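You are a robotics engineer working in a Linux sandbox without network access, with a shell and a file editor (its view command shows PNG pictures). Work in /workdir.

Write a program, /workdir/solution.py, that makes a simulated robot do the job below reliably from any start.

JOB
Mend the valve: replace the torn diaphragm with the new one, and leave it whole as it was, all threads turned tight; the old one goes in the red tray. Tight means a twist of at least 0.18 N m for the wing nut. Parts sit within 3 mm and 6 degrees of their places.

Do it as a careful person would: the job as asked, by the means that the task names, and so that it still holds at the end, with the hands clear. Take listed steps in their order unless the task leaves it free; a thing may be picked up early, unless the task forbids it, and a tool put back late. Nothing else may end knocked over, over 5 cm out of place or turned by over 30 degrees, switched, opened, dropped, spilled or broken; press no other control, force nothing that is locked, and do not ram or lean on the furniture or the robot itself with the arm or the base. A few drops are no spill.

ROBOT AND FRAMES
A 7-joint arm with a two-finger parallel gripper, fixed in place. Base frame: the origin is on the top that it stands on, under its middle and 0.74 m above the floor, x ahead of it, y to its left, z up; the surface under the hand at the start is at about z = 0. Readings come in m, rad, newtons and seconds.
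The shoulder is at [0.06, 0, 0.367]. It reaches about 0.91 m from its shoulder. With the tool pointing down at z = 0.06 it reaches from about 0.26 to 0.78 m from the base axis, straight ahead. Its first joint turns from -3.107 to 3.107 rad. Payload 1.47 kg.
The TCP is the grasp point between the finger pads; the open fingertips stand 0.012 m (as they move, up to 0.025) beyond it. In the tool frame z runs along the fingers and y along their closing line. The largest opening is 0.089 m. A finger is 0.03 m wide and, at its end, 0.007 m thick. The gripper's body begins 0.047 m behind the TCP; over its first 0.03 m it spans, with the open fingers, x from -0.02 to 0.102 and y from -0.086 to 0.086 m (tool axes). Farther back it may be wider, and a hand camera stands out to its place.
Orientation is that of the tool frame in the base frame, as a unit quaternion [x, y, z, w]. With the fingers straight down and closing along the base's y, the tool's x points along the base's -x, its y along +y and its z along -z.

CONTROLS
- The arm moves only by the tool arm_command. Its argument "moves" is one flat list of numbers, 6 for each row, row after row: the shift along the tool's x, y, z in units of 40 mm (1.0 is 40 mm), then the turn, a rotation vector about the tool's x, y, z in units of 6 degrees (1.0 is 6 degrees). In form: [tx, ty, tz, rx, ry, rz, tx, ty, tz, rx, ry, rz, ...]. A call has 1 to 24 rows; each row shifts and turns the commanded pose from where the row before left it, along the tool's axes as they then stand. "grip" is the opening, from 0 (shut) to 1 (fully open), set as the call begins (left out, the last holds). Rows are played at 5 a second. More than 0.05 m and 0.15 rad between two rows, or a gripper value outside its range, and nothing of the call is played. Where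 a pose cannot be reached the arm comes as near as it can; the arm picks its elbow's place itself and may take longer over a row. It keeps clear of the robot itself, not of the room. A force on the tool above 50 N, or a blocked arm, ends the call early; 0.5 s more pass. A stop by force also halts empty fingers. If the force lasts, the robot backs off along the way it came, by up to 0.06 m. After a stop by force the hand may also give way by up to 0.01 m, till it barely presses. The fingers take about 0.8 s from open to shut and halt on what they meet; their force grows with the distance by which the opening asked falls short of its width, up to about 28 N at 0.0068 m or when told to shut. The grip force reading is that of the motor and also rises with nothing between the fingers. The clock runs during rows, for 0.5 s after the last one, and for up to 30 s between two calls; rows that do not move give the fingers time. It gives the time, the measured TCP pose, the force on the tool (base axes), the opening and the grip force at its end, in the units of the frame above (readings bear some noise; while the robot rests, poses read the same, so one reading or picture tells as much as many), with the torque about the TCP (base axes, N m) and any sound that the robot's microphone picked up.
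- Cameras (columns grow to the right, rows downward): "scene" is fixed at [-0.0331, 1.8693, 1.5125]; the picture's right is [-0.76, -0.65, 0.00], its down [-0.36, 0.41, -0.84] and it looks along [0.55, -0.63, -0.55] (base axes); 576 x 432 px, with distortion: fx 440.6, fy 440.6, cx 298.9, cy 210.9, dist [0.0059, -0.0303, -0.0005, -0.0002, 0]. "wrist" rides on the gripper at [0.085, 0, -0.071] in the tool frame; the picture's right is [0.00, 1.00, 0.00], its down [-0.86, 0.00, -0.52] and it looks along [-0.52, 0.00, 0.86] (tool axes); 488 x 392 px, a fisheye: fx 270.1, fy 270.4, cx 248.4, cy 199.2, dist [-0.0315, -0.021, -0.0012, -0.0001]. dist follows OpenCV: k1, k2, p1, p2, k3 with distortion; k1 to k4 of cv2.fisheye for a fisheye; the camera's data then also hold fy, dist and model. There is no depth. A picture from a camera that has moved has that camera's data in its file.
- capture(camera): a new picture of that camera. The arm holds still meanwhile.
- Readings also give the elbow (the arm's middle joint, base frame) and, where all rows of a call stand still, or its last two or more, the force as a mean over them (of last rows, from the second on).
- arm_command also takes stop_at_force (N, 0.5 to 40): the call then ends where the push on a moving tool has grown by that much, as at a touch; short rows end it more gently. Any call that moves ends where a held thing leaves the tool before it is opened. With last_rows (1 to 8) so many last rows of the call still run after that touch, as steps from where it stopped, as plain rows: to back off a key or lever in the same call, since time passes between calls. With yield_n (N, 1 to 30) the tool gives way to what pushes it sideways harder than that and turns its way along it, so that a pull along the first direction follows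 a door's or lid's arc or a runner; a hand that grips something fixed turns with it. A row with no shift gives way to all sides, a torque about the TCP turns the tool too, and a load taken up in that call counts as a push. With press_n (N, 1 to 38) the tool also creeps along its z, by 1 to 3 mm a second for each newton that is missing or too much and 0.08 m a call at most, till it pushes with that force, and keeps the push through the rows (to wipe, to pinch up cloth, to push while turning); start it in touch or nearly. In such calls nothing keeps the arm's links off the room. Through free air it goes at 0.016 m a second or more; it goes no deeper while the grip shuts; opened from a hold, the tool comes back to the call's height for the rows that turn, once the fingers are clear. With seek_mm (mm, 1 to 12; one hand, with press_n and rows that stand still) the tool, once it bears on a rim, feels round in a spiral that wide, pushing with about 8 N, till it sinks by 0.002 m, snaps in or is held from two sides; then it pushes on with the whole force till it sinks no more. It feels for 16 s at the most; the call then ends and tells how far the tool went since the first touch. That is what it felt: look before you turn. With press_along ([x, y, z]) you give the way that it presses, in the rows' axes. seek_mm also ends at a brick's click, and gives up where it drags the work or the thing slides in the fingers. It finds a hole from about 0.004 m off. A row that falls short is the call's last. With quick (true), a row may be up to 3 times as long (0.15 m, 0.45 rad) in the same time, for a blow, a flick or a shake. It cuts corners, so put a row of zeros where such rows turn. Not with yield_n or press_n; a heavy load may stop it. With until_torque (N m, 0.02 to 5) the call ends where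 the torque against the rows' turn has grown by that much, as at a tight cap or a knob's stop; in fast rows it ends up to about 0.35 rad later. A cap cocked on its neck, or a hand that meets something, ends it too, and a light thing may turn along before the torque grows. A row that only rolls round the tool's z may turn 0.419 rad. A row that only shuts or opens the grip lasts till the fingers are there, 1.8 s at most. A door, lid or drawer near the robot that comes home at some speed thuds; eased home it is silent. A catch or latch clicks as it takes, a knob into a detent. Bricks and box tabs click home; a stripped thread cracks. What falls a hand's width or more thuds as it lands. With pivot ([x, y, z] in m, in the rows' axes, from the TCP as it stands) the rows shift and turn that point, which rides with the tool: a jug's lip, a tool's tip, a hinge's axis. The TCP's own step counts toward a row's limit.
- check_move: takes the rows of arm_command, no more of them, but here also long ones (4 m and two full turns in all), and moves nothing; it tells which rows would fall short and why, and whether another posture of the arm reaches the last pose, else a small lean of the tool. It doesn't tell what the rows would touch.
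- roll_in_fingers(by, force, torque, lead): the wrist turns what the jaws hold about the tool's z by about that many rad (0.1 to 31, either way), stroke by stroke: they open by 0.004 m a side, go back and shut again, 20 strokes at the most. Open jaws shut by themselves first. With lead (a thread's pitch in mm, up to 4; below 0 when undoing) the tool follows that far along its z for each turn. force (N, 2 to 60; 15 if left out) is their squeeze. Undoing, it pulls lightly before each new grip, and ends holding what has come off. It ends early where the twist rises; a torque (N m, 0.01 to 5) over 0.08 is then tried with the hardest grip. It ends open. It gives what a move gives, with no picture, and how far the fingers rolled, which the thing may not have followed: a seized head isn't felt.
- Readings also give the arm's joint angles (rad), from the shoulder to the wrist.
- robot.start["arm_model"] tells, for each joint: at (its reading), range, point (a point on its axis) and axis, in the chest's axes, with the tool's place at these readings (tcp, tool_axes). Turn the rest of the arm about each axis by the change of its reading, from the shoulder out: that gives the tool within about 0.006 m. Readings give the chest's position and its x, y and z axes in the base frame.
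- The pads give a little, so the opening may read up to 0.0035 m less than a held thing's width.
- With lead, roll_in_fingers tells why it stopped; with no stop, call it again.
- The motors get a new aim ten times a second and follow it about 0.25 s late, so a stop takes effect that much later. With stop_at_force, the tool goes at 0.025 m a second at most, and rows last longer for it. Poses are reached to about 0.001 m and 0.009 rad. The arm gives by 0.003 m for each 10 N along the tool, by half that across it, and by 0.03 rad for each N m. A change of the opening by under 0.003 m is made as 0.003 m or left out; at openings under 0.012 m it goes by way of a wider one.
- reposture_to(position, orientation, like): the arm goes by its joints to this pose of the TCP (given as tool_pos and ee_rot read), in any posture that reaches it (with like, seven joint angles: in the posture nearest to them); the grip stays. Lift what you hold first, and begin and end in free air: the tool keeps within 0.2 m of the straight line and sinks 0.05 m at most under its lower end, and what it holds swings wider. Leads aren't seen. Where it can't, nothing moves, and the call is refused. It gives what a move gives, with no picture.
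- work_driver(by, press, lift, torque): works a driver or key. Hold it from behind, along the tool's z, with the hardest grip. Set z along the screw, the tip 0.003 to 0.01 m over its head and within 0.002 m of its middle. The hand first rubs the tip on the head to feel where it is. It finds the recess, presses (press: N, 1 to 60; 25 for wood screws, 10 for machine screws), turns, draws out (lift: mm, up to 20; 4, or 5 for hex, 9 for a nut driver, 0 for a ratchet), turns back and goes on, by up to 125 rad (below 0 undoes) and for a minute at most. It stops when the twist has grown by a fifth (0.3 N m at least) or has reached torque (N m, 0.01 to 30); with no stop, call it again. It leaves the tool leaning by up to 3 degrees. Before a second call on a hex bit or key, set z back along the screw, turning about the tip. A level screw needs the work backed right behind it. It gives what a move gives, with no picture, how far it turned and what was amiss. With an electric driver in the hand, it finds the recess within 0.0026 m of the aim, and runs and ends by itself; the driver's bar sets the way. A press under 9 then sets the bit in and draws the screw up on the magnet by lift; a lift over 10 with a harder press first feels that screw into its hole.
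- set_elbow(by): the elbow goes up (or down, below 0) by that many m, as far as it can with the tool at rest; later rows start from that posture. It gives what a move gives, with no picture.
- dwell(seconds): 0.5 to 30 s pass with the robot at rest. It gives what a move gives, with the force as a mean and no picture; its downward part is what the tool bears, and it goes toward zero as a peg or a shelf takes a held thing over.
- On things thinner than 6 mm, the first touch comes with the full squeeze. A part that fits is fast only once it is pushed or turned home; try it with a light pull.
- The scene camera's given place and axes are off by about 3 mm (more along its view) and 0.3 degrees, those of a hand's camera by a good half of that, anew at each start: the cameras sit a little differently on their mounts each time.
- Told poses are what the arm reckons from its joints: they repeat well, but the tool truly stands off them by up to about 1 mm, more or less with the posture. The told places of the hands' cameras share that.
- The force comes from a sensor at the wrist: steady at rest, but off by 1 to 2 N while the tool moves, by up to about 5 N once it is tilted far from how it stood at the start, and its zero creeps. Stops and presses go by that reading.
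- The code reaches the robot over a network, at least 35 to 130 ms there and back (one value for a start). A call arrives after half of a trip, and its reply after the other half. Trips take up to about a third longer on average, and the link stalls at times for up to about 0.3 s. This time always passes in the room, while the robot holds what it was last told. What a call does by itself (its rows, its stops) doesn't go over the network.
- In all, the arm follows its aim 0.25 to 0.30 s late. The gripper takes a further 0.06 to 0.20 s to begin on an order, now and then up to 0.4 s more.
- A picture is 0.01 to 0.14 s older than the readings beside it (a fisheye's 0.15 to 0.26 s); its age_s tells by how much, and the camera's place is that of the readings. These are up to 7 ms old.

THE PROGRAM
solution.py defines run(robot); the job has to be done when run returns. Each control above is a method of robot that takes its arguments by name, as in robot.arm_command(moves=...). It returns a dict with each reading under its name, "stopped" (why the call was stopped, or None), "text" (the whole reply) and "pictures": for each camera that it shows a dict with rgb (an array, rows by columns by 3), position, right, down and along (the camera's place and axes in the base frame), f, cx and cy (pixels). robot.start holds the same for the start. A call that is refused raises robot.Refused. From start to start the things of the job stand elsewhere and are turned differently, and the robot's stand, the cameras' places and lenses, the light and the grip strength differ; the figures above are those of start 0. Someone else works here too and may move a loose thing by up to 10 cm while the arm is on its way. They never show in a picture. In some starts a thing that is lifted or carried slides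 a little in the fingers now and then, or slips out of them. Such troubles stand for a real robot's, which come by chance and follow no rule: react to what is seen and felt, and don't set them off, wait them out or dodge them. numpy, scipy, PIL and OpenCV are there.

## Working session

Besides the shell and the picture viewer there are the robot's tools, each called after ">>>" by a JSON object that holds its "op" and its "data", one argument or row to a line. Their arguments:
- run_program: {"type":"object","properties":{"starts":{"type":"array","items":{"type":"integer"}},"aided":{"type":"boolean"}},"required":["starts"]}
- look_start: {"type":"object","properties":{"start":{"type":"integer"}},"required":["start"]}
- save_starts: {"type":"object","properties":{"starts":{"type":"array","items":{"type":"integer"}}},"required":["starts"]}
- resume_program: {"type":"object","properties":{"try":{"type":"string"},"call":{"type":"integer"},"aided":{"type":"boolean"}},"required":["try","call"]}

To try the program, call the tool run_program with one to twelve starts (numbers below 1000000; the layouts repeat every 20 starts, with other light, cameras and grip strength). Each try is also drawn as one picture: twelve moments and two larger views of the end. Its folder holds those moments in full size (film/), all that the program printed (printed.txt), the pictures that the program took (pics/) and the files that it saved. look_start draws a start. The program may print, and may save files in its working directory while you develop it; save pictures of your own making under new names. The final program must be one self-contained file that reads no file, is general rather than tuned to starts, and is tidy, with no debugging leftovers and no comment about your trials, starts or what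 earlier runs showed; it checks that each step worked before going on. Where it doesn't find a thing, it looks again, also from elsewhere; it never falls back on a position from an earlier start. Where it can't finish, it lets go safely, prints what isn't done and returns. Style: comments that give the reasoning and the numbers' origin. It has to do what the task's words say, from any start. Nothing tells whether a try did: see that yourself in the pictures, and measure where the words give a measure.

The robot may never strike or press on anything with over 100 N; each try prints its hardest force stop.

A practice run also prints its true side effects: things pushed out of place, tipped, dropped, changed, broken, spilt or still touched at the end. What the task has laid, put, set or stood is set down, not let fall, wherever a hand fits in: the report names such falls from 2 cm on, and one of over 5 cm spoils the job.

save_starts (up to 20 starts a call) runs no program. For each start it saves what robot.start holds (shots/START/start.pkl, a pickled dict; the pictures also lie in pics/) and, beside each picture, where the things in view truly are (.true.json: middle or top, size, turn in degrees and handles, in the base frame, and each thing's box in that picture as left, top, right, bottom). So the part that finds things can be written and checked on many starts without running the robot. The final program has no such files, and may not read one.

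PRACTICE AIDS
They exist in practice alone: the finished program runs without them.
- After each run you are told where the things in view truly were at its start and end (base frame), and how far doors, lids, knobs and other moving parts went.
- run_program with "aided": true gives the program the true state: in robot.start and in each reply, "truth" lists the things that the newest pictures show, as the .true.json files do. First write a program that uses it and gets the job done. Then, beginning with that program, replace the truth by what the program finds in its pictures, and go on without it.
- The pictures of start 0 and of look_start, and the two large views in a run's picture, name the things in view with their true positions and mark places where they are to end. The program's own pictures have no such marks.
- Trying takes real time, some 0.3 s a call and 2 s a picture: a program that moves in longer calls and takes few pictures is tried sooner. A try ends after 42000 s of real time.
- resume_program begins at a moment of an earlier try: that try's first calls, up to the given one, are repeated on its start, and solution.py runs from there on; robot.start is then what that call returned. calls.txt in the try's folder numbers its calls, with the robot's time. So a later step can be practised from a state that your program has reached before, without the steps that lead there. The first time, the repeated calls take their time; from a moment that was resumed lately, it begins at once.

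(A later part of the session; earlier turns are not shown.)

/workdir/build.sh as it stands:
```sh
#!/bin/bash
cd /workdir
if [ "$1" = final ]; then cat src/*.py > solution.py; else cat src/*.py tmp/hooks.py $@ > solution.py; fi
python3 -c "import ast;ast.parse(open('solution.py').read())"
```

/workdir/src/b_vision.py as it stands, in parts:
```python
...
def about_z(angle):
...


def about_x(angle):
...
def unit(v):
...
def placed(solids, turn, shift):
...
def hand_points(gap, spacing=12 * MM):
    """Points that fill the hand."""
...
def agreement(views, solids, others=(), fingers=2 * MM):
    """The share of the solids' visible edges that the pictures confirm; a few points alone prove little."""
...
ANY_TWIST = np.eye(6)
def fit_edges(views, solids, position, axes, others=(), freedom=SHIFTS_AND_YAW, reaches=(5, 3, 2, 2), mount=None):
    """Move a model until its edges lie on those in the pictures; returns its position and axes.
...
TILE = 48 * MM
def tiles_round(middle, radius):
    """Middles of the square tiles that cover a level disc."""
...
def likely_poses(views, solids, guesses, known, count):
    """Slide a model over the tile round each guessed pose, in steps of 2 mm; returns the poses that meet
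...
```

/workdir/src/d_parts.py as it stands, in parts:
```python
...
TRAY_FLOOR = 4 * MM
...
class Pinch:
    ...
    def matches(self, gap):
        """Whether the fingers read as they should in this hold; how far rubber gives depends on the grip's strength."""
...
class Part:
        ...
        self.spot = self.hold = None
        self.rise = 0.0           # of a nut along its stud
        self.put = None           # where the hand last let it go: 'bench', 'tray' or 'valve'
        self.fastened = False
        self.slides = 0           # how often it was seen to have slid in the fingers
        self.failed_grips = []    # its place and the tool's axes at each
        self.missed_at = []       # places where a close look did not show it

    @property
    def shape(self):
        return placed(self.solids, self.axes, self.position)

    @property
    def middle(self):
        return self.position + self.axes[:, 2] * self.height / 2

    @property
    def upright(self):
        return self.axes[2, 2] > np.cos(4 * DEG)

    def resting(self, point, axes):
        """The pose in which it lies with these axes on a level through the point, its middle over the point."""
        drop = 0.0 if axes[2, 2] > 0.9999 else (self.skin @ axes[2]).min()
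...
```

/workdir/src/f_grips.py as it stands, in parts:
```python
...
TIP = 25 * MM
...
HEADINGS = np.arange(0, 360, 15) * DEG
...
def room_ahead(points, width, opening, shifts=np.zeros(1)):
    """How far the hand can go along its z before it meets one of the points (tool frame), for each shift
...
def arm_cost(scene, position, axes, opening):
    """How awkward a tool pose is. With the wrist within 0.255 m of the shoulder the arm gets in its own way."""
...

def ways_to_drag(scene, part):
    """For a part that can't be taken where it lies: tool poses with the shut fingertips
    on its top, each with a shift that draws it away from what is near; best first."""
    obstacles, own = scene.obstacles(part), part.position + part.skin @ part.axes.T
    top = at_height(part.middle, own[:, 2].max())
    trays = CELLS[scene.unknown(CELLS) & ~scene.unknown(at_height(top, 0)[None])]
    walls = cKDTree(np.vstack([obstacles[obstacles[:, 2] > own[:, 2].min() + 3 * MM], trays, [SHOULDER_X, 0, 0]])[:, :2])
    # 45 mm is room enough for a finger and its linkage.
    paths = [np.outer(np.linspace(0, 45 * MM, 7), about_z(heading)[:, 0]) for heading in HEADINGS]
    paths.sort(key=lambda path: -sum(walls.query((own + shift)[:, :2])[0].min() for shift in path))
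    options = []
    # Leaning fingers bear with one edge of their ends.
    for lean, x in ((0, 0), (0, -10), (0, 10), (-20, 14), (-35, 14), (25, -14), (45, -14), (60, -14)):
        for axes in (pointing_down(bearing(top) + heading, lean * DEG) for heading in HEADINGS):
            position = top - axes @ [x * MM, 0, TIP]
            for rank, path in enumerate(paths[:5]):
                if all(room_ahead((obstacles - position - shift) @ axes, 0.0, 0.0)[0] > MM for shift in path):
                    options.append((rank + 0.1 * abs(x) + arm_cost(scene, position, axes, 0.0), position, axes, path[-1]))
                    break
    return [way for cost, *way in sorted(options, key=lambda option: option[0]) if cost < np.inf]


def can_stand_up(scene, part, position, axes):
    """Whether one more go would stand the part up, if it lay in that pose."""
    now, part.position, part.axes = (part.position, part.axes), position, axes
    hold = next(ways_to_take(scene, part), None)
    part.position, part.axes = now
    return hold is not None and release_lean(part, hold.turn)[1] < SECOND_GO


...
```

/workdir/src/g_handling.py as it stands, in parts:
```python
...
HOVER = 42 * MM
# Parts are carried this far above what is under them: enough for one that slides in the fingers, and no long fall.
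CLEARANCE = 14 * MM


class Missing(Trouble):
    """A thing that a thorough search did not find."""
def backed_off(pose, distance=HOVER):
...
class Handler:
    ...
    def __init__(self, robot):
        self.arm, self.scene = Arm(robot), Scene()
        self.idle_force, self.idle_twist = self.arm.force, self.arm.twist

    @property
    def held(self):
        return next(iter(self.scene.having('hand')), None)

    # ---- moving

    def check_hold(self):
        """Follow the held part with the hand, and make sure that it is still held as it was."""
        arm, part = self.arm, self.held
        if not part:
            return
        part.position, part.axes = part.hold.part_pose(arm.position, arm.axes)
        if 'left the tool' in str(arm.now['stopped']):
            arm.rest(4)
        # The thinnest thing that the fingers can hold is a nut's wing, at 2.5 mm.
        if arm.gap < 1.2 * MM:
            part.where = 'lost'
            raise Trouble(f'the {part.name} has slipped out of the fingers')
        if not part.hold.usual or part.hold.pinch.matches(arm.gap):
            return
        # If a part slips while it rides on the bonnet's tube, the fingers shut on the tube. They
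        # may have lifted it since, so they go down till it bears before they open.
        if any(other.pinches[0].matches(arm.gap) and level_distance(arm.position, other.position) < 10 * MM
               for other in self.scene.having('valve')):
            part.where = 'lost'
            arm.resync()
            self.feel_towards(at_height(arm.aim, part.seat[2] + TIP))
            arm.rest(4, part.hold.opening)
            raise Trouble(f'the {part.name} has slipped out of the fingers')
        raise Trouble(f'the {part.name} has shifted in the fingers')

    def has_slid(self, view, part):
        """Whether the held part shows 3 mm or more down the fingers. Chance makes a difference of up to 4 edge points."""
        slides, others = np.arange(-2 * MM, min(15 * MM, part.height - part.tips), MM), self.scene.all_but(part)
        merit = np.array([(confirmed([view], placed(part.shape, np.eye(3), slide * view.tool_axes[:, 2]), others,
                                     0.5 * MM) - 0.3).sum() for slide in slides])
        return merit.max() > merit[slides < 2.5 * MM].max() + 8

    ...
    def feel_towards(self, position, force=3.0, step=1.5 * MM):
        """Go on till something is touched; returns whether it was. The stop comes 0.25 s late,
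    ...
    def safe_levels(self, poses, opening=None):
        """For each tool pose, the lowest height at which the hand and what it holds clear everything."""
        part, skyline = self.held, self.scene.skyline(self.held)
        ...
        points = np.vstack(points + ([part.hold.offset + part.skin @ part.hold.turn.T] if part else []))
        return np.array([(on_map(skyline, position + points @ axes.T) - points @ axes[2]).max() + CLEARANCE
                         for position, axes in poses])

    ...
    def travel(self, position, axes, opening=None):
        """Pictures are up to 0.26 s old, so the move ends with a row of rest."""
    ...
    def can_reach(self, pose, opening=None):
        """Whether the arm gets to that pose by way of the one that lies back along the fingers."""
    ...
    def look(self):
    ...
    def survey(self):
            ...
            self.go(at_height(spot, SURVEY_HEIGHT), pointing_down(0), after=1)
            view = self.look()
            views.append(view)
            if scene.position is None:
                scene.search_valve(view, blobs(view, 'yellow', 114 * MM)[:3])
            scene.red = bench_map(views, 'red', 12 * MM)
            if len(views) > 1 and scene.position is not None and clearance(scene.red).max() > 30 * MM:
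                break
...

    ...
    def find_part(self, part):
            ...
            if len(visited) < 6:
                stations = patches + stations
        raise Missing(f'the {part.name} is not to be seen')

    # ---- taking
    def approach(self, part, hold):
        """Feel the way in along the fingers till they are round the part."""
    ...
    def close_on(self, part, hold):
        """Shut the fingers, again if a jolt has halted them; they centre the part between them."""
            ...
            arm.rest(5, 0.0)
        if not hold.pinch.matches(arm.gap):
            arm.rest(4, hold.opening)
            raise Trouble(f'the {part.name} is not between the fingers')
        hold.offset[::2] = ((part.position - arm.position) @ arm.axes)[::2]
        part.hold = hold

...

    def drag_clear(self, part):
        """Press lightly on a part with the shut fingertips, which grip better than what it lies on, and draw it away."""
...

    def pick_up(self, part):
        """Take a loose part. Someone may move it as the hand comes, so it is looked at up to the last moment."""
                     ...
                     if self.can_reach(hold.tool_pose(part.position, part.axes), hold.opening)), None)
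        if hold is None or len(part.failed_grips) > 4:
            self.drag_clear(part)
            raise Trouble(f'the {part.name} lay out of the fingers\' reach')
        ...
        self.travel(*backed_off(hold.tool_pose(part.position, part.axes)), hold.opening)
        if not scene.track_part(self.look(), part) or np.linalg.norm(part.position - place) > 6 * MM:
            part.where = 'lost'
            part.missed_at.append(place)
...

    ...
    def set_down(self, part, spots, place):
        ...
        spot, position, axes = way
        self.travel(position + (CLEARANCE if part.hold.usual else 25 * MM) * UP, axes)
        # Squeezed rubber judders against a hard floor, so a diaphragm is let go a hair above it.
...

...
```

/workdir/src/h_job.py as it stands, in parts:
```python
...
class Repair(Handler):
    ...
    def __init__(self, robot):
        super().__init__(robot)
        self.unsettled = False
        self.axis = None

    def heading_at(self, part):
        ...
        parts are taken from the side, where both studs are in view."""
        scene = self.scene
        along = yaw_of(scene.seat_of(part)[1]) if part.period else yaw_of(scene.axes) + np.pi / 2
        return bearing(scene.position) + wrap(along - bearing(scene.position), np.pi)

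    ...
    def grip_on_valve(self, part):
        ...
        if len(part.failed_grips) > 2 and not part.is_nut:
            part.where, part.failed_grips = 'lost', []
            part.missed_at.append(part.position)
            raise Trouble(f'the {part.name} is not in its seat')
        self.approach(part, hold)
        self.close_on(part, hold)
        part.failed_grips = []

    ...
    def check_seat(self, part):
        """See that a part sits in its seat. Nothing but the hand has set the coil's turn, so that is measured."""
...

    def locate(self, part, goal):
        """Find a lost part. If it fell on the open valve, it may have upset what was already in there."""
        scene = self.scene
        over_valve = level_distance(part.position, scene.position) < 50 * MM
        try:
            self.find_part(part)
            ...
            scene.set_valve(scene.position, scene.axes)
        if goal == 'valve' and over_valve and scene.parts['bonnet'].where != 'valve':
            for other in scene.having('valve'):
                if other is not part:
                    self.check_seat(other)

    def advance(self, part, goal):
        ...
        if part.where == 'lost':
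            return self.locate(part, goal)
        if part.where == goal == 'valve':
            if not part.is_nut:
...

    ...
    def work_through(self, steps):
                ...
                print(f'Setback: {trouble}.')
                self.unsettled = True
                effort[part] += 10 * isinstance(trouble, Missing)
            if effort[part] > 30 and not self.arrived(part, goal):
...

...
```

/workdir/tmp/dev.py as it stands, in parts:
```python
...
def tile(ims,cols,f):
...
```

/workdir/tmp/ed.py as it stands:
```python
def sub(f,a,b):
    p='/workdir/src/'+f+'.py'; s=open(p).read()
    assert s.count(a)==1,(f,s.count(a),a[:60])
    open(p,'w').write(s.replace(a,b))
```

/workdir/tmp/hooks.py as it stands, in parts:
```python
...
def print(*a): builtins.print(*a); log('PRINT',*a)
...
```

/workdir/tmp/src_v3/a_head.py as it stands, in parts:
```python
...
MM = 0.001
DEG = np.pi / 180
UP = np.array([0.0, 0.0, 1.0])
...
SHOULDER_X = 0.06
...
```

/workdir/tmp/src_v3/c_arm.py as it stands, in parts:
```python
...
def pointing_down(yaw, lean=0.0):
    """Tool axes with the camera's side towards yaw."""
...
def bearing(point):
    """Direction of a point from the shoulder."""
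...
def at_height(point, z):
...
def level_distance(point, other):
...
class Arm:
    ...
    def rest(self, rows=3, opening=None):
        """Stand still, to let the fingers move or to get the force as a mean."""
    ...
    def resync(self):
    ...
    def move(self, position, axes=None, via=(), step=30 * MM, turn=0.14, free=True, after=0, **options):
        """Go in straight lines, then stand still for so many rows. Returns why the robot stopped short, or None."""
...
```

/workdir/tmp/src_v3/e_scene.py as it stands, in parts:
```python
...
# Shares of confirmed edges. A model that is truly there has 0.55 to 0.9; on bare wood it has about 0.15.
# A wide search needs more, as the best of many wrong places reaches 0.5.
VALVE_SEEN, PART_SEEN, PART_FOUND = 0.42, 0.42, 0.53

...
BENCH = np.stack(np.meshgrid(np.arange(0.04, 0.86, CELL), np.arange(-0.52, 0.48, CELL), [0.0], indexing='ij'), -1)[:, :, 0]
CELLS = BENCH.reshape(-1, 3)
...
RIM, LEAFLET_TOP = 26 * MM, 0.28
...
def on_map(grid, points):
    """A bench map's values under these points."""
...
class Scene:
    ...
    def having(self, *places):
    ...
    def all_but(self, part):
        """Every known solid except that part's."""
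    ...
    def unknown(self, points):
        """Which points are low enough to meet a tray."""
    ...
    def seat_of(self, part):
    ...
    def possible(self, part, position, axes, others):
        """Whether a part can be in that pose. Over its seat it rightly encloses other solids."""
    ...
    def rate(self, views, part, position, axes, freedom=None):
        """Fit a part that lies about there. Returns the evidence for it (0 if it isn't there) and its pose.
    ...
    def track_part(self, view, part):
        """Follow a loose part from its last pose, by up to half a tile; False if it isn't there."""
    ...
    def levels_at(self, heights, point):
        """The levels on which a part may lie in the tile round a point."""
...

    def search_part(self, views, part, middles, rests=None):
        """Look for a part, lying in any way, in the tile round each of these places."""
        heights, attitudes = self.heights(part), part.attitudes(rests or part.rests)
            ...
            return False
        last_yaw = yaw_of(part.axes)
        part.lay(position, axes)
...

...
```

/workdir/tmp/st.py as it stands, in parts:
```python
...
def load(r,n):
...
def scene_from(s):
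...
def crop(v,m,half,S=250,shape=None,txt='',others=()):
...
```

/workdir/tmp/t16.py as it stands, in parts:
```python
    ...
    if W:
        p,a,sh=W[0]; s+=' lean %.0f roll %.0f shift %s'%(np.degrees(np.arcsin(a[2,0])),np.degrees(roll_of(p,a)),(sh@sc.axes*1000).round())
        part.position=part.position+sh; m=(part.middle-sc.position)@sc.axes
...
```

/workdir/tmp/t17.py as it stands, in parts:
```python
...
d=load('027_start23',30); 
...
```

```bash
cd /workdir && cat > tmp/z.py <<'E'
exec(open('/workdir/tmp/ed.py').read())
s=open('/workdir/src/f_grips.py').read()
a=s.index('def ways_to_drag'); b=s.index('def can_stand_up')
s=s[:a]+'''def ways_to_shift(scene, part):
    """For a part that can't be taken where it lies: tool poses with the shut fingertips behind it or on top of it,
    each with a shift that takes it away from what is near, and whether that is a push; best first."""
    obstacles, own = scene.obstacles(part), part.position + part.skin @ part.axes.T
    floor, top = own[:, 2].min(), own[:, 2].max()
    trays = CELLS[scene.unknown(CELLS) & ~scene.unknown(at_height(part.middle, 0)[None])]
    walls = cKDTree(np.vstack([obstacles[obstacles[:, 2] > floor + 3 * MM], trays, [SHOULDER_X, 0, 0]])[:, :2])
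    # 45 mm is room enough for a finger and its linkage.
    paths = [np.outer(np.linspace(0, 45 * MM, 7), about_z(heading)[:, 0]) for heading in HEADINGS]
    paths.sort(key=lambda path: -sum(walls.query((own + shift)[:, :2])[0].min() for shift in path))
    options = []
    # Leaning fingers bear with one edge of their ends.
    for lean, x in ((0, 0), (0, -10), (0, 10), (-20, 15), (-35, 15), (25, -15), (45, -15), (60, -15)):
        for axes in (pointing_down(bearing(part.middle) + heading, lean * DEG) for heading in HEADINGS):
            edge = axes @ [x * MM, 0, TIP]
            fingers = hand_points(0.0) @ axes.T - edge
            near = (obstacles[level_distance(obstacles, part.middle) < (0.2 if lean == 0 else 0.4)] + edge) @ axes
            for rank, path in enumerate(paths[:9]):
                ahead = unit(path[-1])
                back = (fingers[fingers[:, 2] < top - floor] @ ahead).max() - ((own - part.middle) @ ahead).min()
                behind = at_height(part.middle - (back + 3 * MM) * ahead, floor + 2.5 * MM)
                # Friction on its top moves a flat part well, but only rolls or rocks the others.
                for cost, tip, pushes in ((3, behind, True), (0 if part.upright else 8, at_height(part.middle, top), False)):
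                    if all(room_ahead(near - (tip + shift) @ axes, 0.0, 0.0)[0] > 0 for shift in path):
                        cost += rank + 0.1 * abs(x) + 2 * pushes * abs(ahead @ axes[:, 0])
                        options.append((cost + arm_cost(scene, tip - edge, axes, 0.0), tip - edge, axes, path[-1], pushes))
    return [way for cost, *way in sorted(options, key=lambda option: option[0]) if cost < np.inf]


'''+s[b:]
open('/workdir/src/f_grips.py','w').write(s)
s=open('/workdir/src/g_handling.py').read()
a=s.index('    def drag_clear'); b=s.index('    def pick_up')
s=s[:a]+'''    def shift_clear(self, part):
        """Push a part into the open with the shut fingertips, or draw it there by a light press on its top."""
        arm, part.where, part.failed_grips = self.arm, 'lost', []
        way = next((way for way in ways_to_shift(self.scene, part)[:40] if self.can_reach(way[:2])), None)
        if way is None:
            return
        position, axes, shift, pushes = way
        self.travel(*backed_off((position, axes)), 0.0)
        if pushes:
            self.feel_towards(position, 4.0, 2.5 * MM)
            self.feel_towards(arm.aim + shift, 4.0, 3 * MM)
        elif self.feel_towards(position + 6 * MM * UP, 4.0, 3 * MM) or not self.feel_towards(position - 8 * MM * UP, 2.0):
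            part.missed_at.append(part.position)
        else:
            arm.move(arm.aim + shift, step=3 * MM, free=False, press_n=5, press_along=(-axes[2]).tolist())
        part.position = part.position + at_height(arm.position - position, 0)
        arm.resync()
        self.feel_towards(backed_off((arm.aim + 5 * MM * UP, axes))[0], 10.0, 5 * MM)

'''+s[b:]
open('/workdir/src/g_handling.py','w').write(s)
sub('g_handling','''len(part.failed_grips) > 4:
            self.drag_clear(part)''','''len(part.failed_grips) > 2:
            self.shift_clear(part)''')
E
python3 tmp/z.py; sed -i 's/drag_clear/shift_clear/' tmp/hooks.py tmp/sum2.py; sed -i 's/ways_to_drag/ways_to_shift/; s/p,a,sh=W\[0\]; s+=/p,a,sh,pu=W[0]; s+=" push %d (%d)"%(pu,sum(w[3] for w in W))+/' tmp/t16.py; ./build.sh; python3 tmp/t16.py
```

```text
_start0 second wing nut  at [110. -33.   6.] n 771 t 4.3 push 1 (78) lean 0 roll 61 shift [40. 20.  0.] then holds 10
_start0 torn diaphragm   at [46. 34. 25.] n 674 t 4.0 push 0 (2) lean 0 roll 0 shift [25. 38.  0.] then holds 0
start13 second wing nut  at [-56. -18.  20.] n 102 t 2.1 push 1 (36) lean -35 roll 63 shift [ 15. -42.   0.] then holds 0
start13 torn diaphragm   at [27. 26. 25.] n 324 t 2.9 push 0 (4) lean 0 roll 0 shift [37. 26.  0.] then holds 10
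_start3 bracket          at [ 32. -74.   3.] n 244 t 2.8 push 0 (57) lean 0 roll 45 shift [ -6. -45.   0.] then holds 10
_start3 plunger          at [-35. -94.   3.] n 940 t 3.9 push 0 (35) lean 0 roll 0 shift [-27. -36.   0.] then holds 10
_start5 first wing nut   at [ 41. -37.  20.] n 244 t 2.8 push 0 (27) lean 0 roll 59 shift [ -9. -44.   0.] then holds 0
_start5 bracket          at [ 19. -89.   3.] n 581 t 3.4 push 0 (0) lean 0 roll 15 shift [ 25. -37.   0.] then holds 10
_start9 first wing nut   at [ 13. -40.  23.] n 26 t 2.1 push 0 (4) lean 45 roll -61 shift [ 31. -32.   0.] then holds 9
_start9 bracket          at [ 67. -72.   3.] n 383 t 3.2 push 0 (34) lean 0 roll 75 shift [ -1. -45.   0.] then holds 10
_start9 plunger          at [ 37. -82.   7.] n 563 t 3.6 push 0 (0) lean 0 roll 15 shift [ 11. -44.   0.] then holds 10
```

```bash
cd /workdir; cat > tmp/t18.py <<'E'
exec(open('/workdir/tmp/st.py').read())
import time
np.set_printoptions(precision=1,suppress=True)
_TN={'cap':'coil cap','coil':'solenoid coil','bracket':'clamp bracket','bonnet':'valve bonnet'}
def case(r,n,name):
    ds=[load(r,k) for k in (n-2,n-1,n)]; sc=scene_from(ds[-1]); P=sc.parts[name]; P.where='lost'
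    ts=[t for d in ds for t in d['truth'] if _TN.get(name,'wing nut' if 'nut' in name else name) in t['name']]
    t=min(ts,key=lambda t:np.linalg.norm(np.array(t['centre'])-P.middle)-(0.1 if t['tilt']>3 else 0))
    return [d['view'] for d in ds],sc,P,t
def odd(sc,views,part,middles,step,dz,n=60):
    heights=sc.heights(part); others=sc.all_but(part)
    spins=np.arange(0,max(min(part.period,np.pi),0.1),45*DEG)
    att=[about_z(yaw)@about_x(tilt)@about_z(spin) for tilt in np.arange(step/2,np.pi/(1+part.reversible)+.01,step) for yaw in np.arange(0,2*np.pi,step/np.sin(tilt)) for spin in spins]
    guesses=[]
    for m in middles:
        top=heights[level_distance(BENCH,m)<TILE/2+part.radius].max()
        guesses+=[part.resting(at_height(m,l),a) for l in np.arange(0,max(top,RIM/2),dz) for a in att]
    t=time.time()
    poses=[p for p in likely_poses(views,part.solids,guesses,others,400) if sc.possible(part,*p,others)][:n]
    t1=time.time()-t
    out=[]
    for p in poses:
        p=fit_edges(views,part.solids,*p,others,ANY_TWIST,(6,4,3))
        out.append(sc.rate(views,part,*p,ANY_TWIST))
    order=np.argsort([-o[0] for o in out])
    return len(guesses),t1,time.time()-t-t1,[(int(k),out[k]) for k in order[:3]]
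if __name__=='__main__':
  for r,n,name in (('028_start47',59,'bonnet'),('028_start49',57,'bonnet'),('028_start47',20,'first wing nut')):
    views,sc,P,t=case(r,n,name); c=np.array(t['centre']); print(r,name,c*1000,t['tilt'])
    for step,dz in ((30,8),(40,12)):
        g,t1,t2,best=odd(sc,views,P,tiles_round(at_height(c,0)+[.013,-.009,0],.03),step*DEG,dz*MM)
        print(' ',step,dz,g,'%.0f %.0f s'%(t1,t2),' | '.join('#%d ev %.0f ag %.2f err %s tilt %.0f'%(k,e,agreement(views,placed(P.solids,a,p),sc.all_but(P)),(p+a[:,2]*P.height/2-c)*1000,np.degrees(np.arccos(a[2,2]))) for k,(e,p,a) in best),flush=True)
E
time python3 tmp/t18.py
```

```text
028_start47 bonnet [385. -48.  82.] 52
  30 8 2050 8 6 s #0 ev 0 ag 0.34 err [-5.9  0.9  1.6] tilt 46 | #1 ev 0 ag 0.31 err [ -9.3  14.2 -38.7] tilt 166 | #2 ev 0 ag 0.40 err [3.  3.7 2.9] tilt 44
  40 12 840 4 6 s #0 ev 5 ag 0.43 err [-19.8 -12.5  -3.4] tilt 139 | #1 ev 0 ag 0.39 err [-15.1   2.    9.4] tilt 139 | #2 ev 0 ag 0.31 err [-8.9  8.9  4.5] tilt 23
028_start49 bonnet [ 633. -201.   21.] 91
  30 8 650 3 7 s #4 ev 248 ag 0.72 err [-0.2 -1.3 -0.4] tilt 90 | #6 ev 248 ag 0.72 err [-0.2 -1.3 -0.4] tilt 90 | #27 ev 93 ag 0.54 err [-37.6  20.1  -1.4] tilt 92
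  40 12 336 2 7 s #16 ev 91 ag 0.54 err [-37.6  20.2  -1.4] tilt 92 | #0 ev 0 ag 0.30 err [ 5.9  8.5 -0.8] tilt 95 | #2 ev 0 ag 0.28 err [-8.1 10.1 14.4] tilt 60
028_start47 first wing nut [342. -74.  87.] 71
  30 8 12400 56 6 s #0 ev 49 ag 0.59 err [-0.5 -0.3 -2.1] tilt 74 | #14 ev 30 ag 0.54 err [ 2.1  2.8 -4.5] tilt 8 | #2 ev 25 ag 0.52 err [ 2.9 -1.6 -5.4] tilt 156
  40 12 4816 21 5 s #2 ev 59 ag 0.61 err [-0.   0.3 -0.1] tilt 71 | #25 ev 28 ag 0.53 err [ 2.1  2.9 -4.4] tilt 10 | #0 ev 25 ag 0.52 err [ 0.9  0.9 -1.3] tilt 85
real	2m12.481s
user	2m12.434s
sys	0m0.144s
```

```bash
cd /workdir && sed -i 's/ANY_TWIST,(6,4,3))/ANY_TWIST,RE)/; s/for step,dz in ((30,8),(40,12)):/for step,dz,RE in ((30,10,(8,8,6,6,4,3)),(20,10,(6,6,4,3))):/; s/,(.028_start49.,57,.bonnet.),(.028_start47.,20,.first wing nut.)/,/' tmp/t18.py && python3 tmp/t18.py; cat > tmp/z.py <<'E'
exec(open('/workdir/tmp/t18.py').read().split("if __name__")[0])
views,sc,P,t=case('028_start47',59,'bonnet'); print(t); others=sc.all_but(P); c=np.array(t['centre'])
best=max(((agreement(views,placed(P.solids,a,c-a[:,2]*P.height/2+dz*UP),others),yaw,dz,a) for yaw in range(0,360,4) for dz in (-.004,-.002,0,.002,.004) for a in [about_z(yaw*DEG)@about_x(52*DEG)]),key=lambda x:x[0])
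a=best[3]; e,p,a=sc.rate(views,P,c-a[:,2]*P.height/2+best[2]*UP,a,ANY_TWIST); print(best[:3],e,agreement(views,placed(P.solids,a,p),others),sc.possible(P,p,a,others),(p+a[:,2]*P.height/2-c)*1000)
tile([crop(v,c,55,320,placed(P.solids,a,p),others=others) for v in views],3,'/workdir/tmp/a.png')
E
python3 tmp/z.py
```

```text
028_start47 bonnet [385. -48.  82.] 52
  30 10 1700 7 9 s #3 ev 176 ag 0.66 err [-0.   0.4 -0.5] tilt 52 | #10 ev 174 ag 0.66 err [ 0.   0.4 -0.4] tilt 52 | #1 ev 0 ag 0.35 err [ -9.7  11.6 -35.9] tilt 160
  20 10 3638 14 8 s #1 ev 176 ag 0.66 err [ 0.   0.4 -0.5] tilt 52 | #0 ev 175 ag 0.66 err [ 0.   0.4 -0.5] tilt 52 | #55 ev 63 ag 0.50 err [-12.1  32.8 -26.9] tilt 127
{'name': 'valve bonnet', 'centre': [0.385, -0.048, 0.082], 'size': [0.042, 0.042, 0.068], 'yaw': -126.0, 'tilt': 52, 'foot_top_z': [0.038, 0.126]}
(0.6317383324800381, 20, 0) 174.50474117792209 0.6590475906546878 True [-0.   0.4 -0.5]
```

View /workdir/tmp/a.png

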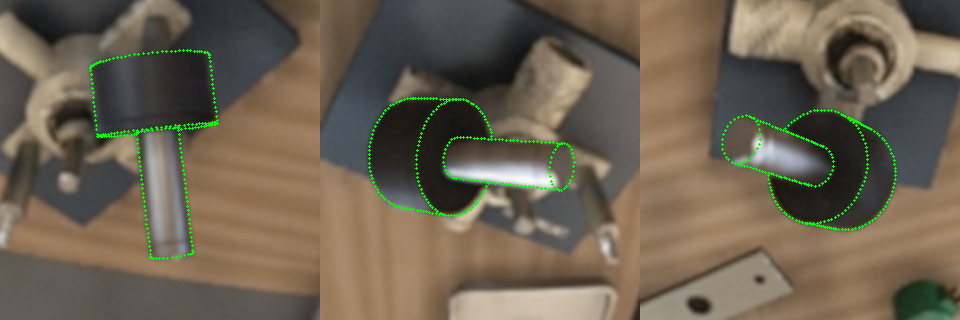

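```bash
cd /workdir && cat > tmp/z.py <<'E'
exec(open('/workdir/tmp/ed.py').read())
s=open('/workdir/src/e_scene.py').read()
a=s.index('    def search_part'); b=s.index('        last_yaw = yaw_of')
s=s[:a]+'''    def candidates(self, views, part, guesses, count):
        others = self.all_but(part)
        return [pose for pose in likely_poses(views, part.solids, guesses, others, 400)
                if self.possible(part, *pose, others)][:count]

    def resting_poses(self, views, part, middles, rests):
        """Likely poses of a part that lies on a level or rides on its seat."""
        heights, attitudes = self.heights(part), part.attitudes(rests or part.rests)
        guesses = [part.resting(at_height(middle, level), axes)
                   for middle in middles for level in self.levels_at(heights, middle) for axes in attitudes]
        poses = self.candidates(views, part, guesses, 120)
        seat, seat_axes = self.seat_of(part)
        if rests is None and any(level_distance(middle, seat) < 2 * TILE for middle in middles):
            turns = part.attitudes(part.rests[:1], 20 * DEG if part.is_nut else np.pi)
            poses += [(seat + rise * UP, seat_axes @ turn) for turn in turns
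                      for rise in np.arange(0, part.entry + 3 * MM, 3 * MM)]
        return poses

    def perched_poses(self, views, part, middles):
        """Likely poses of a part that leans on or hangs from something. A fit finds its way from 30 degrees and 10 mm."""
        tops, step = np.maximum(self.heights(part), np.where(self.bare, 0.0, RIM)), 30 * DEG
        attitudes = [about_z(yaw) @ about_x(tilt) @ about_z(spin)
                     for tilt in np.arange(step / 2, np.pi / (1 + part.reversible), step)
                     for yaw in np.arange(0, 2 * np.pi, step / np.sin(tilt))
                     for spin in np.arange(0, np.pi if part.period == np.pi else step, 1.5 * step)]
        guesses = [part.resting(at_height(middle, level), axes) for middle in middles for axes in attitudes
                   for level in np.arange(0, tops[level_distance(BENCH, middle) < TILE / 2 + part.radius].max(initial=0), 10 * MM)]
        return [fit_edges(views, part.solids, *pose, self.all_but(part), ANY_TWIST, (8, 8, 6, 6, 4, 3))
                for pose in self.candidates(views, part, guesses, 60)]

    def search_part(self, views, part, middles, rests=None, perched=False):
        """Look for a part, lying in any way, in the tile round each of these places."""
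        def best(poses, freedom):
            return max((self.rate(views, part, *pose, freedom) for pose in poses),
                       key=lambda rated: rated[0], default=(0.0, *self.seat_of(part)))

        evidence, position, axes = best(self.resting_poses(views, part, middles, rests), ANY_TWIST[[0, 1, 2, 5]])
        leaning = best([(position, axes)] * bool(evidence) + self.perched_poses(views, part, middles if perched else []),
                       ANY_TWIST)
        # That it leans has to show clearly, as more freedom always fits a little better.
        differs = leaning[2][:, 2] @ axes[:, 2] < np.cos(5 * DEG) or np.linalg.norm(leaning[1] - position) > 6 * MM
        if leaning[0] > 1.3 * evidence and differs:
            _, position, axes = leaning
            needed = PART_PERCHED if perched else PART_FOUND
        else:
            # The heights of the bench and of the trays' floors are known better than they can be seen.
            foot = part.resting(np.zeros(3), axes)[0][2]
            level = 0.0 if on_map(self.bare, position) else TRAY_FLOOR
            if abs(position[2] - foot - level) < (2 * MM if level else 5 * MM):
                position = at_height(position, level + foot)
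            _, position, axes = self.rate(views, part, position, axes)
            needed = PART_FOUND if evidence else np.inf
        if agreement(views, placed(part.solids, axes, position), self.all_but(part)) < needed:
            return False
'''+s[b:]
open('/workdir/src/e_scene.py','w').write(s)
sub('e_scene','''VALVE_SEEN, PART_SEEN, PART_FOUND = 0.42, 0.42, 0.53''','''VALVE_SEEN, PART_SEEN, PART_FOUND, PART_PERCHED = 0.42, 0.42, 0.53, 0.57''')
sub('e_scene','''# A wide search needs more, as the best of many wrong places reaches 0.5.''','''# A wide search needs more, as the best of many wrong places reaches 0.5, and of all attitudes 0.55.''')
E
python3 tmp/z.py; ./build.sh; cat > tmp/t19.py <<'E'
exec(open('/workdir/tmp/t18.py').read().split("if __name__")[0])
# ghosts: search for a part near the valve in views where it is elsewhere
PART_PERCHED=PART_FOUND=0.0
r,n=sys.argv[1],int(sys.argv[2])
for name in sys.argv[3:]:
    ds=[load(r,k) for k in (n-2,n-1,n)]; sc=scene_from(ds[-1]); views=[d['view'] for d in ds]
    real=sc.parts[name]; 
    import copy; P=copy.copy(real); P.where='lost'; P.missed_at=[]; P.seat=P.seat+[0,0,.3]
    for q in sc.parts.values():
        if q.where=='lost' and q.position is not None and q is not real and len(sys.argv)>99: pass
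    t=time.time(); ok=sc.search_part(views,P,tiles_round(sc.position,0.05),perched=True)
    print(r,name,ok,'ag %.2f'%agreement(views,P.shape,sc.all_but(P)) if ok else '',((P.middle-sc.position)@sc.axes*1000).round(),'tilt %.0f'%np.degrees(np.arccos(np.clip(P.axes[2,2],-1,1))),'%.0fs'%(time.time()-t),flush=True)
E
grep -h "search_part.*True" runs/028_start57/log.txt | sed -n '5,6p' | cut -c1-100
(python3 tmp/t19.py 028_start57 41 plunger 'first wing nut' 'torn diaphragm' bracket > tmp/o1.txt &  python3 tmp/t19.py 028_start57 104 bonnet plunger 'first wing nut' 'torn diaphragm' > tmp/o2.txt; wait); cat tmp/o1.txt tmp/o2.txt
```

```text
 c295 p34 search_part(bracket:lost) -> True at [489.1  76.4   0. ] tilt 0 TRUE-est [0.9 1.6 0.2] til
 c332 p41 search_part(bonnet:lost) -> True at [499.3 -45.6  44.3] tilt 0 TRUE-est [0.7 0.6 1.1] tilt
028_start57 plunger True ag 0.55 [ 40. -41.  17.] tilt 90 16s
028_start57 first wing nut True ag 0.44 [ 38. -42.  19.] tilt 166 82s
028_start57 torn diaphragm True ag 0.45 [ 27. -20.  51.] tilt 108 41s
028_start57 bracket False  [  -8. -187.    3.] tilt 0 70s
028_start57 bonnet False  [ 0.  0. 79.] tilt 0 42s
028_start57 plunger True ag 0.56 [ 37. -44.  27.] tilt 83 16s
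028_start57 first wing nut True ag 0.51 [ -6. -27.  49.] tilt 109 88s
028_start57 torn diaphragm True ag 0.43 [ 34. -32.  42.] tilt 123 43s
```

```bash
cd /workdir && cat > tmp/z.py <<'E'
exec(open('/workdir/tmp/ed.py').read())
sub('e_scene','''    def search_part(self, views, part, middles, rests=None, perched=False):
        """Look for a part, lying in any way, in the tile round each of these places."""''','''    def search_part(self, views, part, middles, rests=None):
        """Look for a part in the tile round each of these places; in any attitude, unless its rests are given."""''')
sub('e_scene','''        leaning = best([(position, axes)] * bool(evidence) + self.perched_poses(views, part, middles if perched else []),
                       ANY_TWIST)''','''        perched = [] if rests else self.perched_poses(views, part, middles)
        leaning = best([(position, axes), *perched] if evidence else perched, ANY_TWIST)''')
sub('e_scene','''needed = PART_PERCHED if perched else PART_FOUND''','''needed = PART_PERCHED''')
sub('g_handling','''        if not scene.track_part(self.look(), part) or np.linalg.norm(part.position - place) > 6 * MM:
''','''        view = self.look()
        seen = scene.track_part(view, part) or (
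            not hold.usual and agreement([view], part.shape, scene.all_but(part)) > PART_GLIMPSED)
        if not seen or np.linalg.norm(part.position - place) > 6 * MM:
''')
sub('e_scene','''VALVE_SEEN, PART_SEEN, PART_FOUND, PART_PERCHED = 0.42, 0.42, 0.53, 0.57''','''# A small part on its side, half hidden by the fingers, may have as little as 0.3.
VALVE_SEEN, PART_GLIMPSED, PART_SEEN, PART_FOUND, PART_PERCHED = 0.42, 0.28, 0.42, 0.53, 0.57''')
sub('g_handling','''        if not hold.pinch.matches(arm.gap):
            arm.rest(4, hold.opening)
''','''        if not hold.pinch.matches(arm.gap):
            if arm.gap < EMPTY:
                part.missed_at.append(part.position)
            arm.rest(4, hold.opening)
''')
sub('g_handling','''        # The thinnest thing that the fingers can hold is a nut's wing, at 2.5 mm.
        if arm.gap < 1.2 * MM:''','''        if arm.gap < EMPTY:''')
sub('g_handling','''CLEARANCE = 14 * MM
''','''CLEARANCE = 14 * MM
# The thinnest thing that the fingers can hold is a nut's wing, at 2.5 mm.
EMPTY = 1.2 * MM
''')
sub('g_handling','''                stations = patches + stations
        raise''','''                stations = patches + stations
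        part.missed_at = []
        raise''')
sub('h_job','''            part.where, part.failed_grips = 'lost', []
            part.missed_at.append(part.position)
''','''            part.where, part.failed_grips = 'lost', []
''')
sub('h_job','''        self.approach(part, hold)
        self.close_on(part, hold)
        part.failed_grips = []''','''        self.approach(part, hold)
        self.close_on(part, hold)
        part.failed_grips, part.missed_at = [], []''')
sub('h_job','''        """Find a lost part. If it fell on the open valve, it may have upset what was already in there."""
        scene = self.scene
        over_valve = level_distance(part.position, scene.position) < 50 * MM
''','''        scene = self.scene
''')
sub('h_job','''    def locate(self, part, goal):''','''    def locate(self, part):''')
sub('h_job','''        if goal == 'valve' and over_valve and scene.parts['bonnet'].where != 'valve':
            for other in scene.having('valve'):
                if other is not part:
                    self.check_seat(other)
''','''
    def check_inside(self):
        """A mishap over the open valve may have upset what was already in there."""
        for part in self.scene.having('valve'):
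            self.check_seat(part)
        self.inside_known = True
''')
sub('h_job','''            return self.locate(part, goal)
''','''            return self.locate(part)
        if goal == 'valve' and not (self.inside_known or self.held or self.scene.parts['bonnet'].where == 'valve'):
            return self.check_inside()
''')
sub('h_job','''        self.unsettled = False
        self.axis = None''','''        self.unsettled, self.inside_known = False, True
        self.axis = None''')
sub('h_job','''                self.unsettled = True
''','''                self.unsettled, self.inside_known = True, False
''')
E
python3 tmp/z.py; ./build.sh; cat tmp/x_drop.py | head -50
```

```text
def _run(robot):
    job=Handler(robot); job.survey(); arm=job.arm; sc=job.scene
    rng=np.random.default_rng(int(abs(sc.position[0])*1e5))
    pickle.dump(dict(bare=sc.bare),open('bare.pk','wb'))
    for name in ['cap', 'coil', 'first wing nut', 'second wing nut', 'bracket', 'bonnet', 'plunger','torn diaphragm']:
        part=sc.parts[name]
        try:
            job.take_from_valve(part)
            if 'nut' in name: job.unscrew(part)
            job.lift_off(part)
        except Trouble as e:
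            log('TROUBLE',e); arm.rest(4,0.06); part.where='lost'; job.go(at_height(arm.position,0.2)); continue
        job.go(at_height(arm.aim,max(arm.aim[2],sc.top+6*MM+part.grip)))
        spot=part.spot if part.spot is not None else sc.position+[-0.1,-0.1,0]
        way=at_height(spot-arm.aim,0); d=rng.uniform(0.0,0.13)
        job.go(arm.aim+unit(way)*d*0.5,step=20*MM)
        n=max(1,int(d*0.5/0.02)); 
        row=[*(arm.aim_axes.T@unit(way)*0.02/ROW_SHIFT),0,0,0]
        if n>1: arm.play([row]*(n-1))
        arm.play([row]*3,part.width+8*MM); arm.resync(); part.where='lost'
        here=at_height(arm.position,0); part.position=here
        arm.rest(8)
        job.go(at_height(arm.aim,0.2),opening=FULL_OPENING)
        for roll in (0,100,-100):
            job.look_down_on(here,0.19,bearing(here)+roll*DEG)
        nm=_TN.get(part.name,'wing nut' if 'nut' in part.name else part.name)
        for t in arm.now['truth']:
            if nm in t['name']:
                log('DROP p%d'%_N[0],name,'at',(here-sc.position)@sc.axes*1000,'->',(np.array(t['centre'])-sc.position)@sc.axes*1000,'moved %.0f'%(np.linalg.norm((t['centre']-here)[:2])*1000),'tilt',t['tilt'],t['size'],t['foot_top_z'])
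```

```bash
cd /workdir && cat > tmp/z.py <<'E'
exec(open('/workdir/tmp/ed.py').read())
sub('g_handling','''# Parts are carried this far above what is under them: enough for one that slides in the fingers, and no long fall.
''','''# Parts are carried low, so that one that slips has no long fall, but this far above what is under them.
''')
sub('g_handling','''    # ---- moving
''','''    @property
    def headroom(self):
        """A part that slides down the fingers must not come to hang into what is under it."""
        return max(CLEARANCE, self.held.height - self.held.tips + 3 * MM) if self.held else CLEARANCE

    # ---- moving
''')
sub('g_handling','''- points @ axes[2]).max() + CLEARANCE''','''- points @ axes[2]).max() + self.headroom''')
sub('g_handling','''(CLEARANCE if part.hold.usual else 25 * MM)''','''(self.headroom if part.hold.usual else 25 * MM)''')
sub('g_handling','''np.arange(-2 * MM, min(15 * MM, part.height - part.tips), MM)''','''np.arange(-2 * MM, part.height - part.tips, MM)''')
E
python3 tmp/z.py; ./build.sh tmp/x_slip.py
```

```text
(no output)
```

>>> {"op": "run_program", "data": {
  "starts": [41,44,54,57],
  "aided": true
}}

```text
start 41: the program ran to its end; ended at 4351 s after 1158 calls; force stops 1, the hardest at 50 N; side effects: fv cap on the floor; fill valve leaflet on the floor; picture: runs/029_start41/film.png
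truly, at the start (base frame, m): fill valve body middle [0.393, -0.123, 0.043], turned -175.0 degrees; new diaphragm middle [0.219, -0.113, 0.013], turned -150.0 degrees; valve bonnet middle [0.393, -0.123, 0.079], turned -175.0 degrees; clamp bracket middle [0.393, -0.123, 0.072], turned -175.0 degrees; solenoid coil middle [0.393, -0.118, 0.09], turned -175.0 degrees; wing nut middle [0.436, -0.119, 0.083], turned -175.0 degrees; wing nut middle [0.351, -0.127, 0.083], turned -175.0 degrees; coil cap middle [0.393, -0.123, 0.112], turned -175.0 degrees; scrap top [0.19, -0.315, 0.004], turned 180.0 degrees
truly, at the end (base frame, m): fill valve body middle [0.392, -0.122, 0.043], turned -175.0 degrees; valve bonnet middle [0.392, -0.123, 0.079], turned -50.0 degrees; clamp bracket middle [0.391, -0.123, 0.072], turned -175.0 degrees; solenoid coil middle [0.392, -0.118, 0.09], turned -175.0 degrees; wing nut middle [0.35, -0.126, 0.083], turned -137.0 degrees; torn diaphragm middle [0.224, -0.288, 0.013], turned -150.0 degrees; scrap top [0.19, -0.315, 0.004], turned 180.0 degrees; red tray middle [0.19, -0.315, 0.013], turned 180.0 degrees; white spares tray middle [0.218, -0.113, 0.006], turned -150.0 degrees
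Setback: the cap has slipped out of the fingers.
Setback: a move fell short (stopped in row 17: the force on the tool passed its limit at 50 N (the readings are from after the stop); the commanded pose is now the measured one).
Setback: the cap is not where it was.
Setback: the cap is not where it was.
Setback: the cap is not to be seen.
Setback: the cap is not to be seen.
Setback: the cap is not to be seen.
Setback: the second wing nut has slipped out of the fingers.
Setback: the bonnet has slipped out of the fingers.
Setback: the bracket has slipped out of the fingers.
Setback: the cap is not to be seen.
Setback: the cap is not to be seen.
Setback: the cap is not to be seen.
Stopped: the cap cannot be brought to the valve.
Not done: the cap is not in its place.

start 44: the program ran to its end; ended at 2566 s after 916 calls; force stops 1, the hardest at 50 N; side effects: none; picture: runs/029_start44/film.png
truly, at the start (base frame, m): fill valve body middle [0.46, -0.109, 0.043], turned 142.0 degrees; new diaphragm middle [0.276, -0.034, 0.013], turned -168.0 degrees; valve bonnet middle [0.46, -0.109, 0.079], turned 142.0 degrees; clamp bracket middle [0.46, -0.109, 0.072], turned 142.0 degrees; solenoid coil middle [0.463, -0.105, 0.09], turned 142.0 degrees; wing nut middle [0.494, -0.135, 0.083], turned 142.0 degrees; wing nut middle [0.426, -0.083, 0.083], turned 142.0 degrees; coil cap middle [0.46, -0.109, 0.112], turned 142.0 degrees; scrap top [0.24, -0.215, 0.004], turned 180.0 degrees; white spares tray middle [0.276, -0.034, 0.006], turned -168.0 degrees
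truly, at the end (base frame, m): fill valve body middle [0.459, -0.109, 0.043], turned 142.0 degrees; valve bonnet middle [0.46, -0.11, 0.079], turned 21.0 degrees; clamp bracket middle [0.46, -0.109, 0.072], turned 142.0 degrees; solenoid coil middle [0.365, 0.093, 0.015], turned 106.0 degrees; wing nut middle [0.493, -0.136, 0.083], turned -136.0 degrees; wing nut middle [0.388, 0.188, 0.005], turned -30.0 degrees; coil cap middle [0.489, 0.196, 0.006], turned 114.0 degrees; torn diaphragm middle [0.313, -0.283, 0.01], turned -170.0 degrees; scrap top [0.237, -0.216, 0.004], turned 178.0 degrees; white spares tray middle [0.276, -0.034, 0.006], turned -168.0 degrees
Setback: the first wing nut has slipped out of the fingers.
Setback: the bonnet has slipped out of the fingers.
Setback: the torn diaphragm has slipped out of the fingers.
Setback: something is in the way to the torn diaphragm.
Setback: something is in the way to the torn diaphragm.
Setback: something is in the way to the torn diaphragm.
Setback: the torn diaphragm lay out of the fingers' reach.
Setback: something is in the way to the torn diaphragm.
Setback: something is in the way to the torn diaphragm.
Setback: something is in the way to the torn diaphragm.
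Setback: the torn diaphragm lay out of the fingers' reach.
Setback: something is in the way to the torn diaphragm.
Setback: dev: too many searches.
Setback: dev: too many searches.
Setback: the new diaphragm has slipped out of the fingers.
Setback: the new diaphragm has moved.
Setback: the second wing nut has slipped out of the fingers.
Setback: the first wing nut is not where it was.
Setback: the first wing nut has slipped out of the fingers.
Setback: the first wing nut lay out of the fingers' reach.
Setback: the first wing nut is not between the fingers.
Setback: the first wing nut lay out of the fingers' reach.
Setback: the first wing nut is not between the fingers.
Setback: dev: too many searches.
Setback: dev: too many searches.
Stopped: the first wing nut cannot be brought to the valve.
Not done: the torn diaphragm has not been laid in the red tray; the first wing nut is not in its place; the coil is not in its place; the cap is not in its place.

start 54: the program ran to its end; ended at 2345 s after 1027 calls; force stops 0; side effects: none; picture: runs/029_start54/film.png
truly, at the start (base frame, m): fill valve body middle [0.357, -0.155, 0.043], turned 130.0 degrees; new diaphragm middle [0.177, -0.127, 0.013], turned 165.0 degrees; valve bonnet middle [0.357, -0.155, 0.079], turned 130.0 degrees; clamp bracket middle [0.357, -0.155, 0.072], turned 130.0 degrees; solenoid coil middle [0.361, -0.152, 0.09], turned 130.0 degrees; wing nut middle [0.384, -0.188, 0.083], turned 130.0 degrees; wing nut middle [0.329, -0.122, 0.083], turned 130.0 degrees; coil cap middle [0.357, -0.155, 0.112], turned 130.0 degrees; scrap top [0.14, -0.265, 0.004], turned 180.0 degrees; red tray middle [0.14, -0.265, 0.013], turned 180.0 degrees; valve leaflet middle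 [0.385, -0.485, 0.133], turned -179.0 degrees; white spares tray middle [0.177, -0.127, 0.006], turned 165.0 degrees
truly, at the end (base frame, m): fill valve body middle [0.355, -0.154, 0.043], turned 130.0 degrees; valve bonnet middle [0.355, -0.153, 0.079], turned 129.0 degrees; clamp bracket middle [0.355, -0.153, 0.072], turned 130.0 degrees; solenoid coil middle [0.358, -0.15, 0.09], turned 129.0 degrees; wing nut middle [0.382, -0.186, 0.083], turned 26.0 degrees; wing nut middle [0.327, -0.121, 0.083], turned -143.0 degrees; coil cap middle [0.355, -0.153, 0.112], turned -154.0 degrees; torn diaphragm middle [0.181, -0.233, 0.013], turned 35.0 degrees; scrap top [0.14, -0.265, 0.004], turned 180.0 degrees; red tray middle [0.14, -0.265, 0.013], turned 180.0 degrees; white spares tray middle [0.177, -0.127, 0.006], turned 165.0 degrees; valve leaflet middle [0.385, -0.485, 0.133], turned -179.0 degrees
Setback: the cap has slipped out of the fingers.
Setback: the cap has slipped out of the fingers.
Setback: the bonnet has slipped out of the fingers.
Setback: the new diaphragm has slipped out of the fingers.
Setback: the plunger has slipped out of the fingers.
Setback: the second wing nut has slipped out of the fingers.
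Setback: the first wing nut has slipped out of the fingers.
Setback: the coil has slipped out of the fingers.
Setback: the cap has slipped out of the fingers.
Setback: the cap does not go into its place.
The valve is mended.

start 57: the program ran to its end; ended at 415 s after 311 calls; force stops 0; side effects: none; picture: runs/029_start57/film.png
truly, at the start (base frame, m): fill valve body middle [0.501, -0.045, 0.043], turned -168.0 degrees; new diaphragm middle [0.312, -0.067, 0.013], turned -171.0 degrees; valve bonnet middle [0.501, -0.045, 0.079], turned -168.0 degrees; clamp bracket middle [0.501, -0.045, 0.072], turned -168.0 degrees; solenoid coil middle [0.5, -0.04, 0.09], turned -168.0 degrees; wing nut middle [0.543, -0.035, 0.083], turned -168.0 degrees; wing nut middle [0.459, -0.054, 0.083], turned -168.0 degrees; coil cap middle [0.501, -0.045, 0.112], turned -168.0 degrees; scrap top [0.29, -0.215, 0.004], turned 180.0 degrees; red tray middle [0.29, -0.215, 0.013], turned 180.0 degrees; valve leaflet middle [0.53, -0.43, 0.133], turned 180.0 degrees; white spares tray middle [0.312, -0.067, 0.006], turned -171.0 degrees
truly, at the end (base frame, m): fill valve body middle [0.501, -0.045, 0.043], turned -168.0 degrees; new diaphragm middle [0.312, -0.067, 0.013], turned -171.0 degrees; valve bonnet middle [0.501, -0.045, 0.079], turned -168.0 degrees; clamp bracket middle [0.501, -0.045, 0.072], turned -168.0 degrees; solenoid coil middle [0.379, 0.044, 0.015], turned 75.0 degrees; wing nut middle [0.543, -0.035, 0.083], turned -168.0 degrees; wing nut middle [0.459, -0.054, 0.083], turned -168.0 degrees; coil cap middle [0.403, 0.237, 0.006], turned -56.0 degrees; scrap top [0.29, -0.215, 0.004], turned 180.0 degrees; white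 spares tray middle [0.312, -0.067, 0.006], turned -171.0 degrees; red tray middle [0.29, -0.215, 0.013], turned 180.0 degrees
Setback: the coil has slipped out of the fingers.
Setback: the hand does not come up.
Setback: the hand does not come up.
Setback: the hand does not come up.
Setback: the hand does not come up.
Setback: the hand does not come up.
Setback: the hand does not come up.
Setback: the hand does not come up.
Setback: the hand does not come up.
Setback: the hand does not come up.
Setback: the hand does not come up.
Setback: the hand does not come up.
Setback: the hand does not come up.
Setback: the hand does not come up.
Setback: the hand does not come up.
Setback: the hand does not come up.
Setback: the hand does not come up.
Setback: the hand does not come up.
Setback: the hand does not come up.
Setback: the hand does not come up.
Setback: the hand does not come up.
Setback: the hand does not come up.
Setback: the hand does not come up.
Setback: the hand does not come up.
Setback: the hand does not come up.
Setback: the hand does not come up.
Setback: the hand does not come up.
Setback: the hand does not come up.
Setback: the hand does not come up.
Setback: the hand does not come up.
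Setback: the hand does not come up.
Setback: the hand does not come up.
Setback: the hand does not come up.
Setback: the hand does not come up.
Setback: the hand does not come up.
Setback: the hand does not come up.
Setback: the hand does not come up.
Setback: the hand does not come up.
Setback: the hand does not come up.
Setback: the hand does not come up.
Setback: the hand does not come up.
Setback: the hand does not come up.
Setback: the hand does not come up.
Setback: the hand does not come up.
Setback: the hand does not come up.
Setback: the hand does not come up.
Setback: the hand does not come up.
Setback: the hand does not come up.
Setback: the hand does not come up.
Setback: the hand does not come up.
Setback: the hand does not come up.
Setback: the hand does not come up.
Setback: the hand does not come up.
Setback: the hand does not come up.
Setback: the hand does not come up.
Setback: the hand does not come up.
Setback: the hand does not come up.
Setback: the hand does not come up.
Setback: the hand does not come up.
Setback: the hand does not come up.
Stopped: the first wing nut cannot be brought to the bench.
Stopped: a move fell short (out of reach).
Not done: the torn diaphragm has not been laid in the red tray; the new diaphragm is not in its place; the coil is not in its place; the cap is not in its place.
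```

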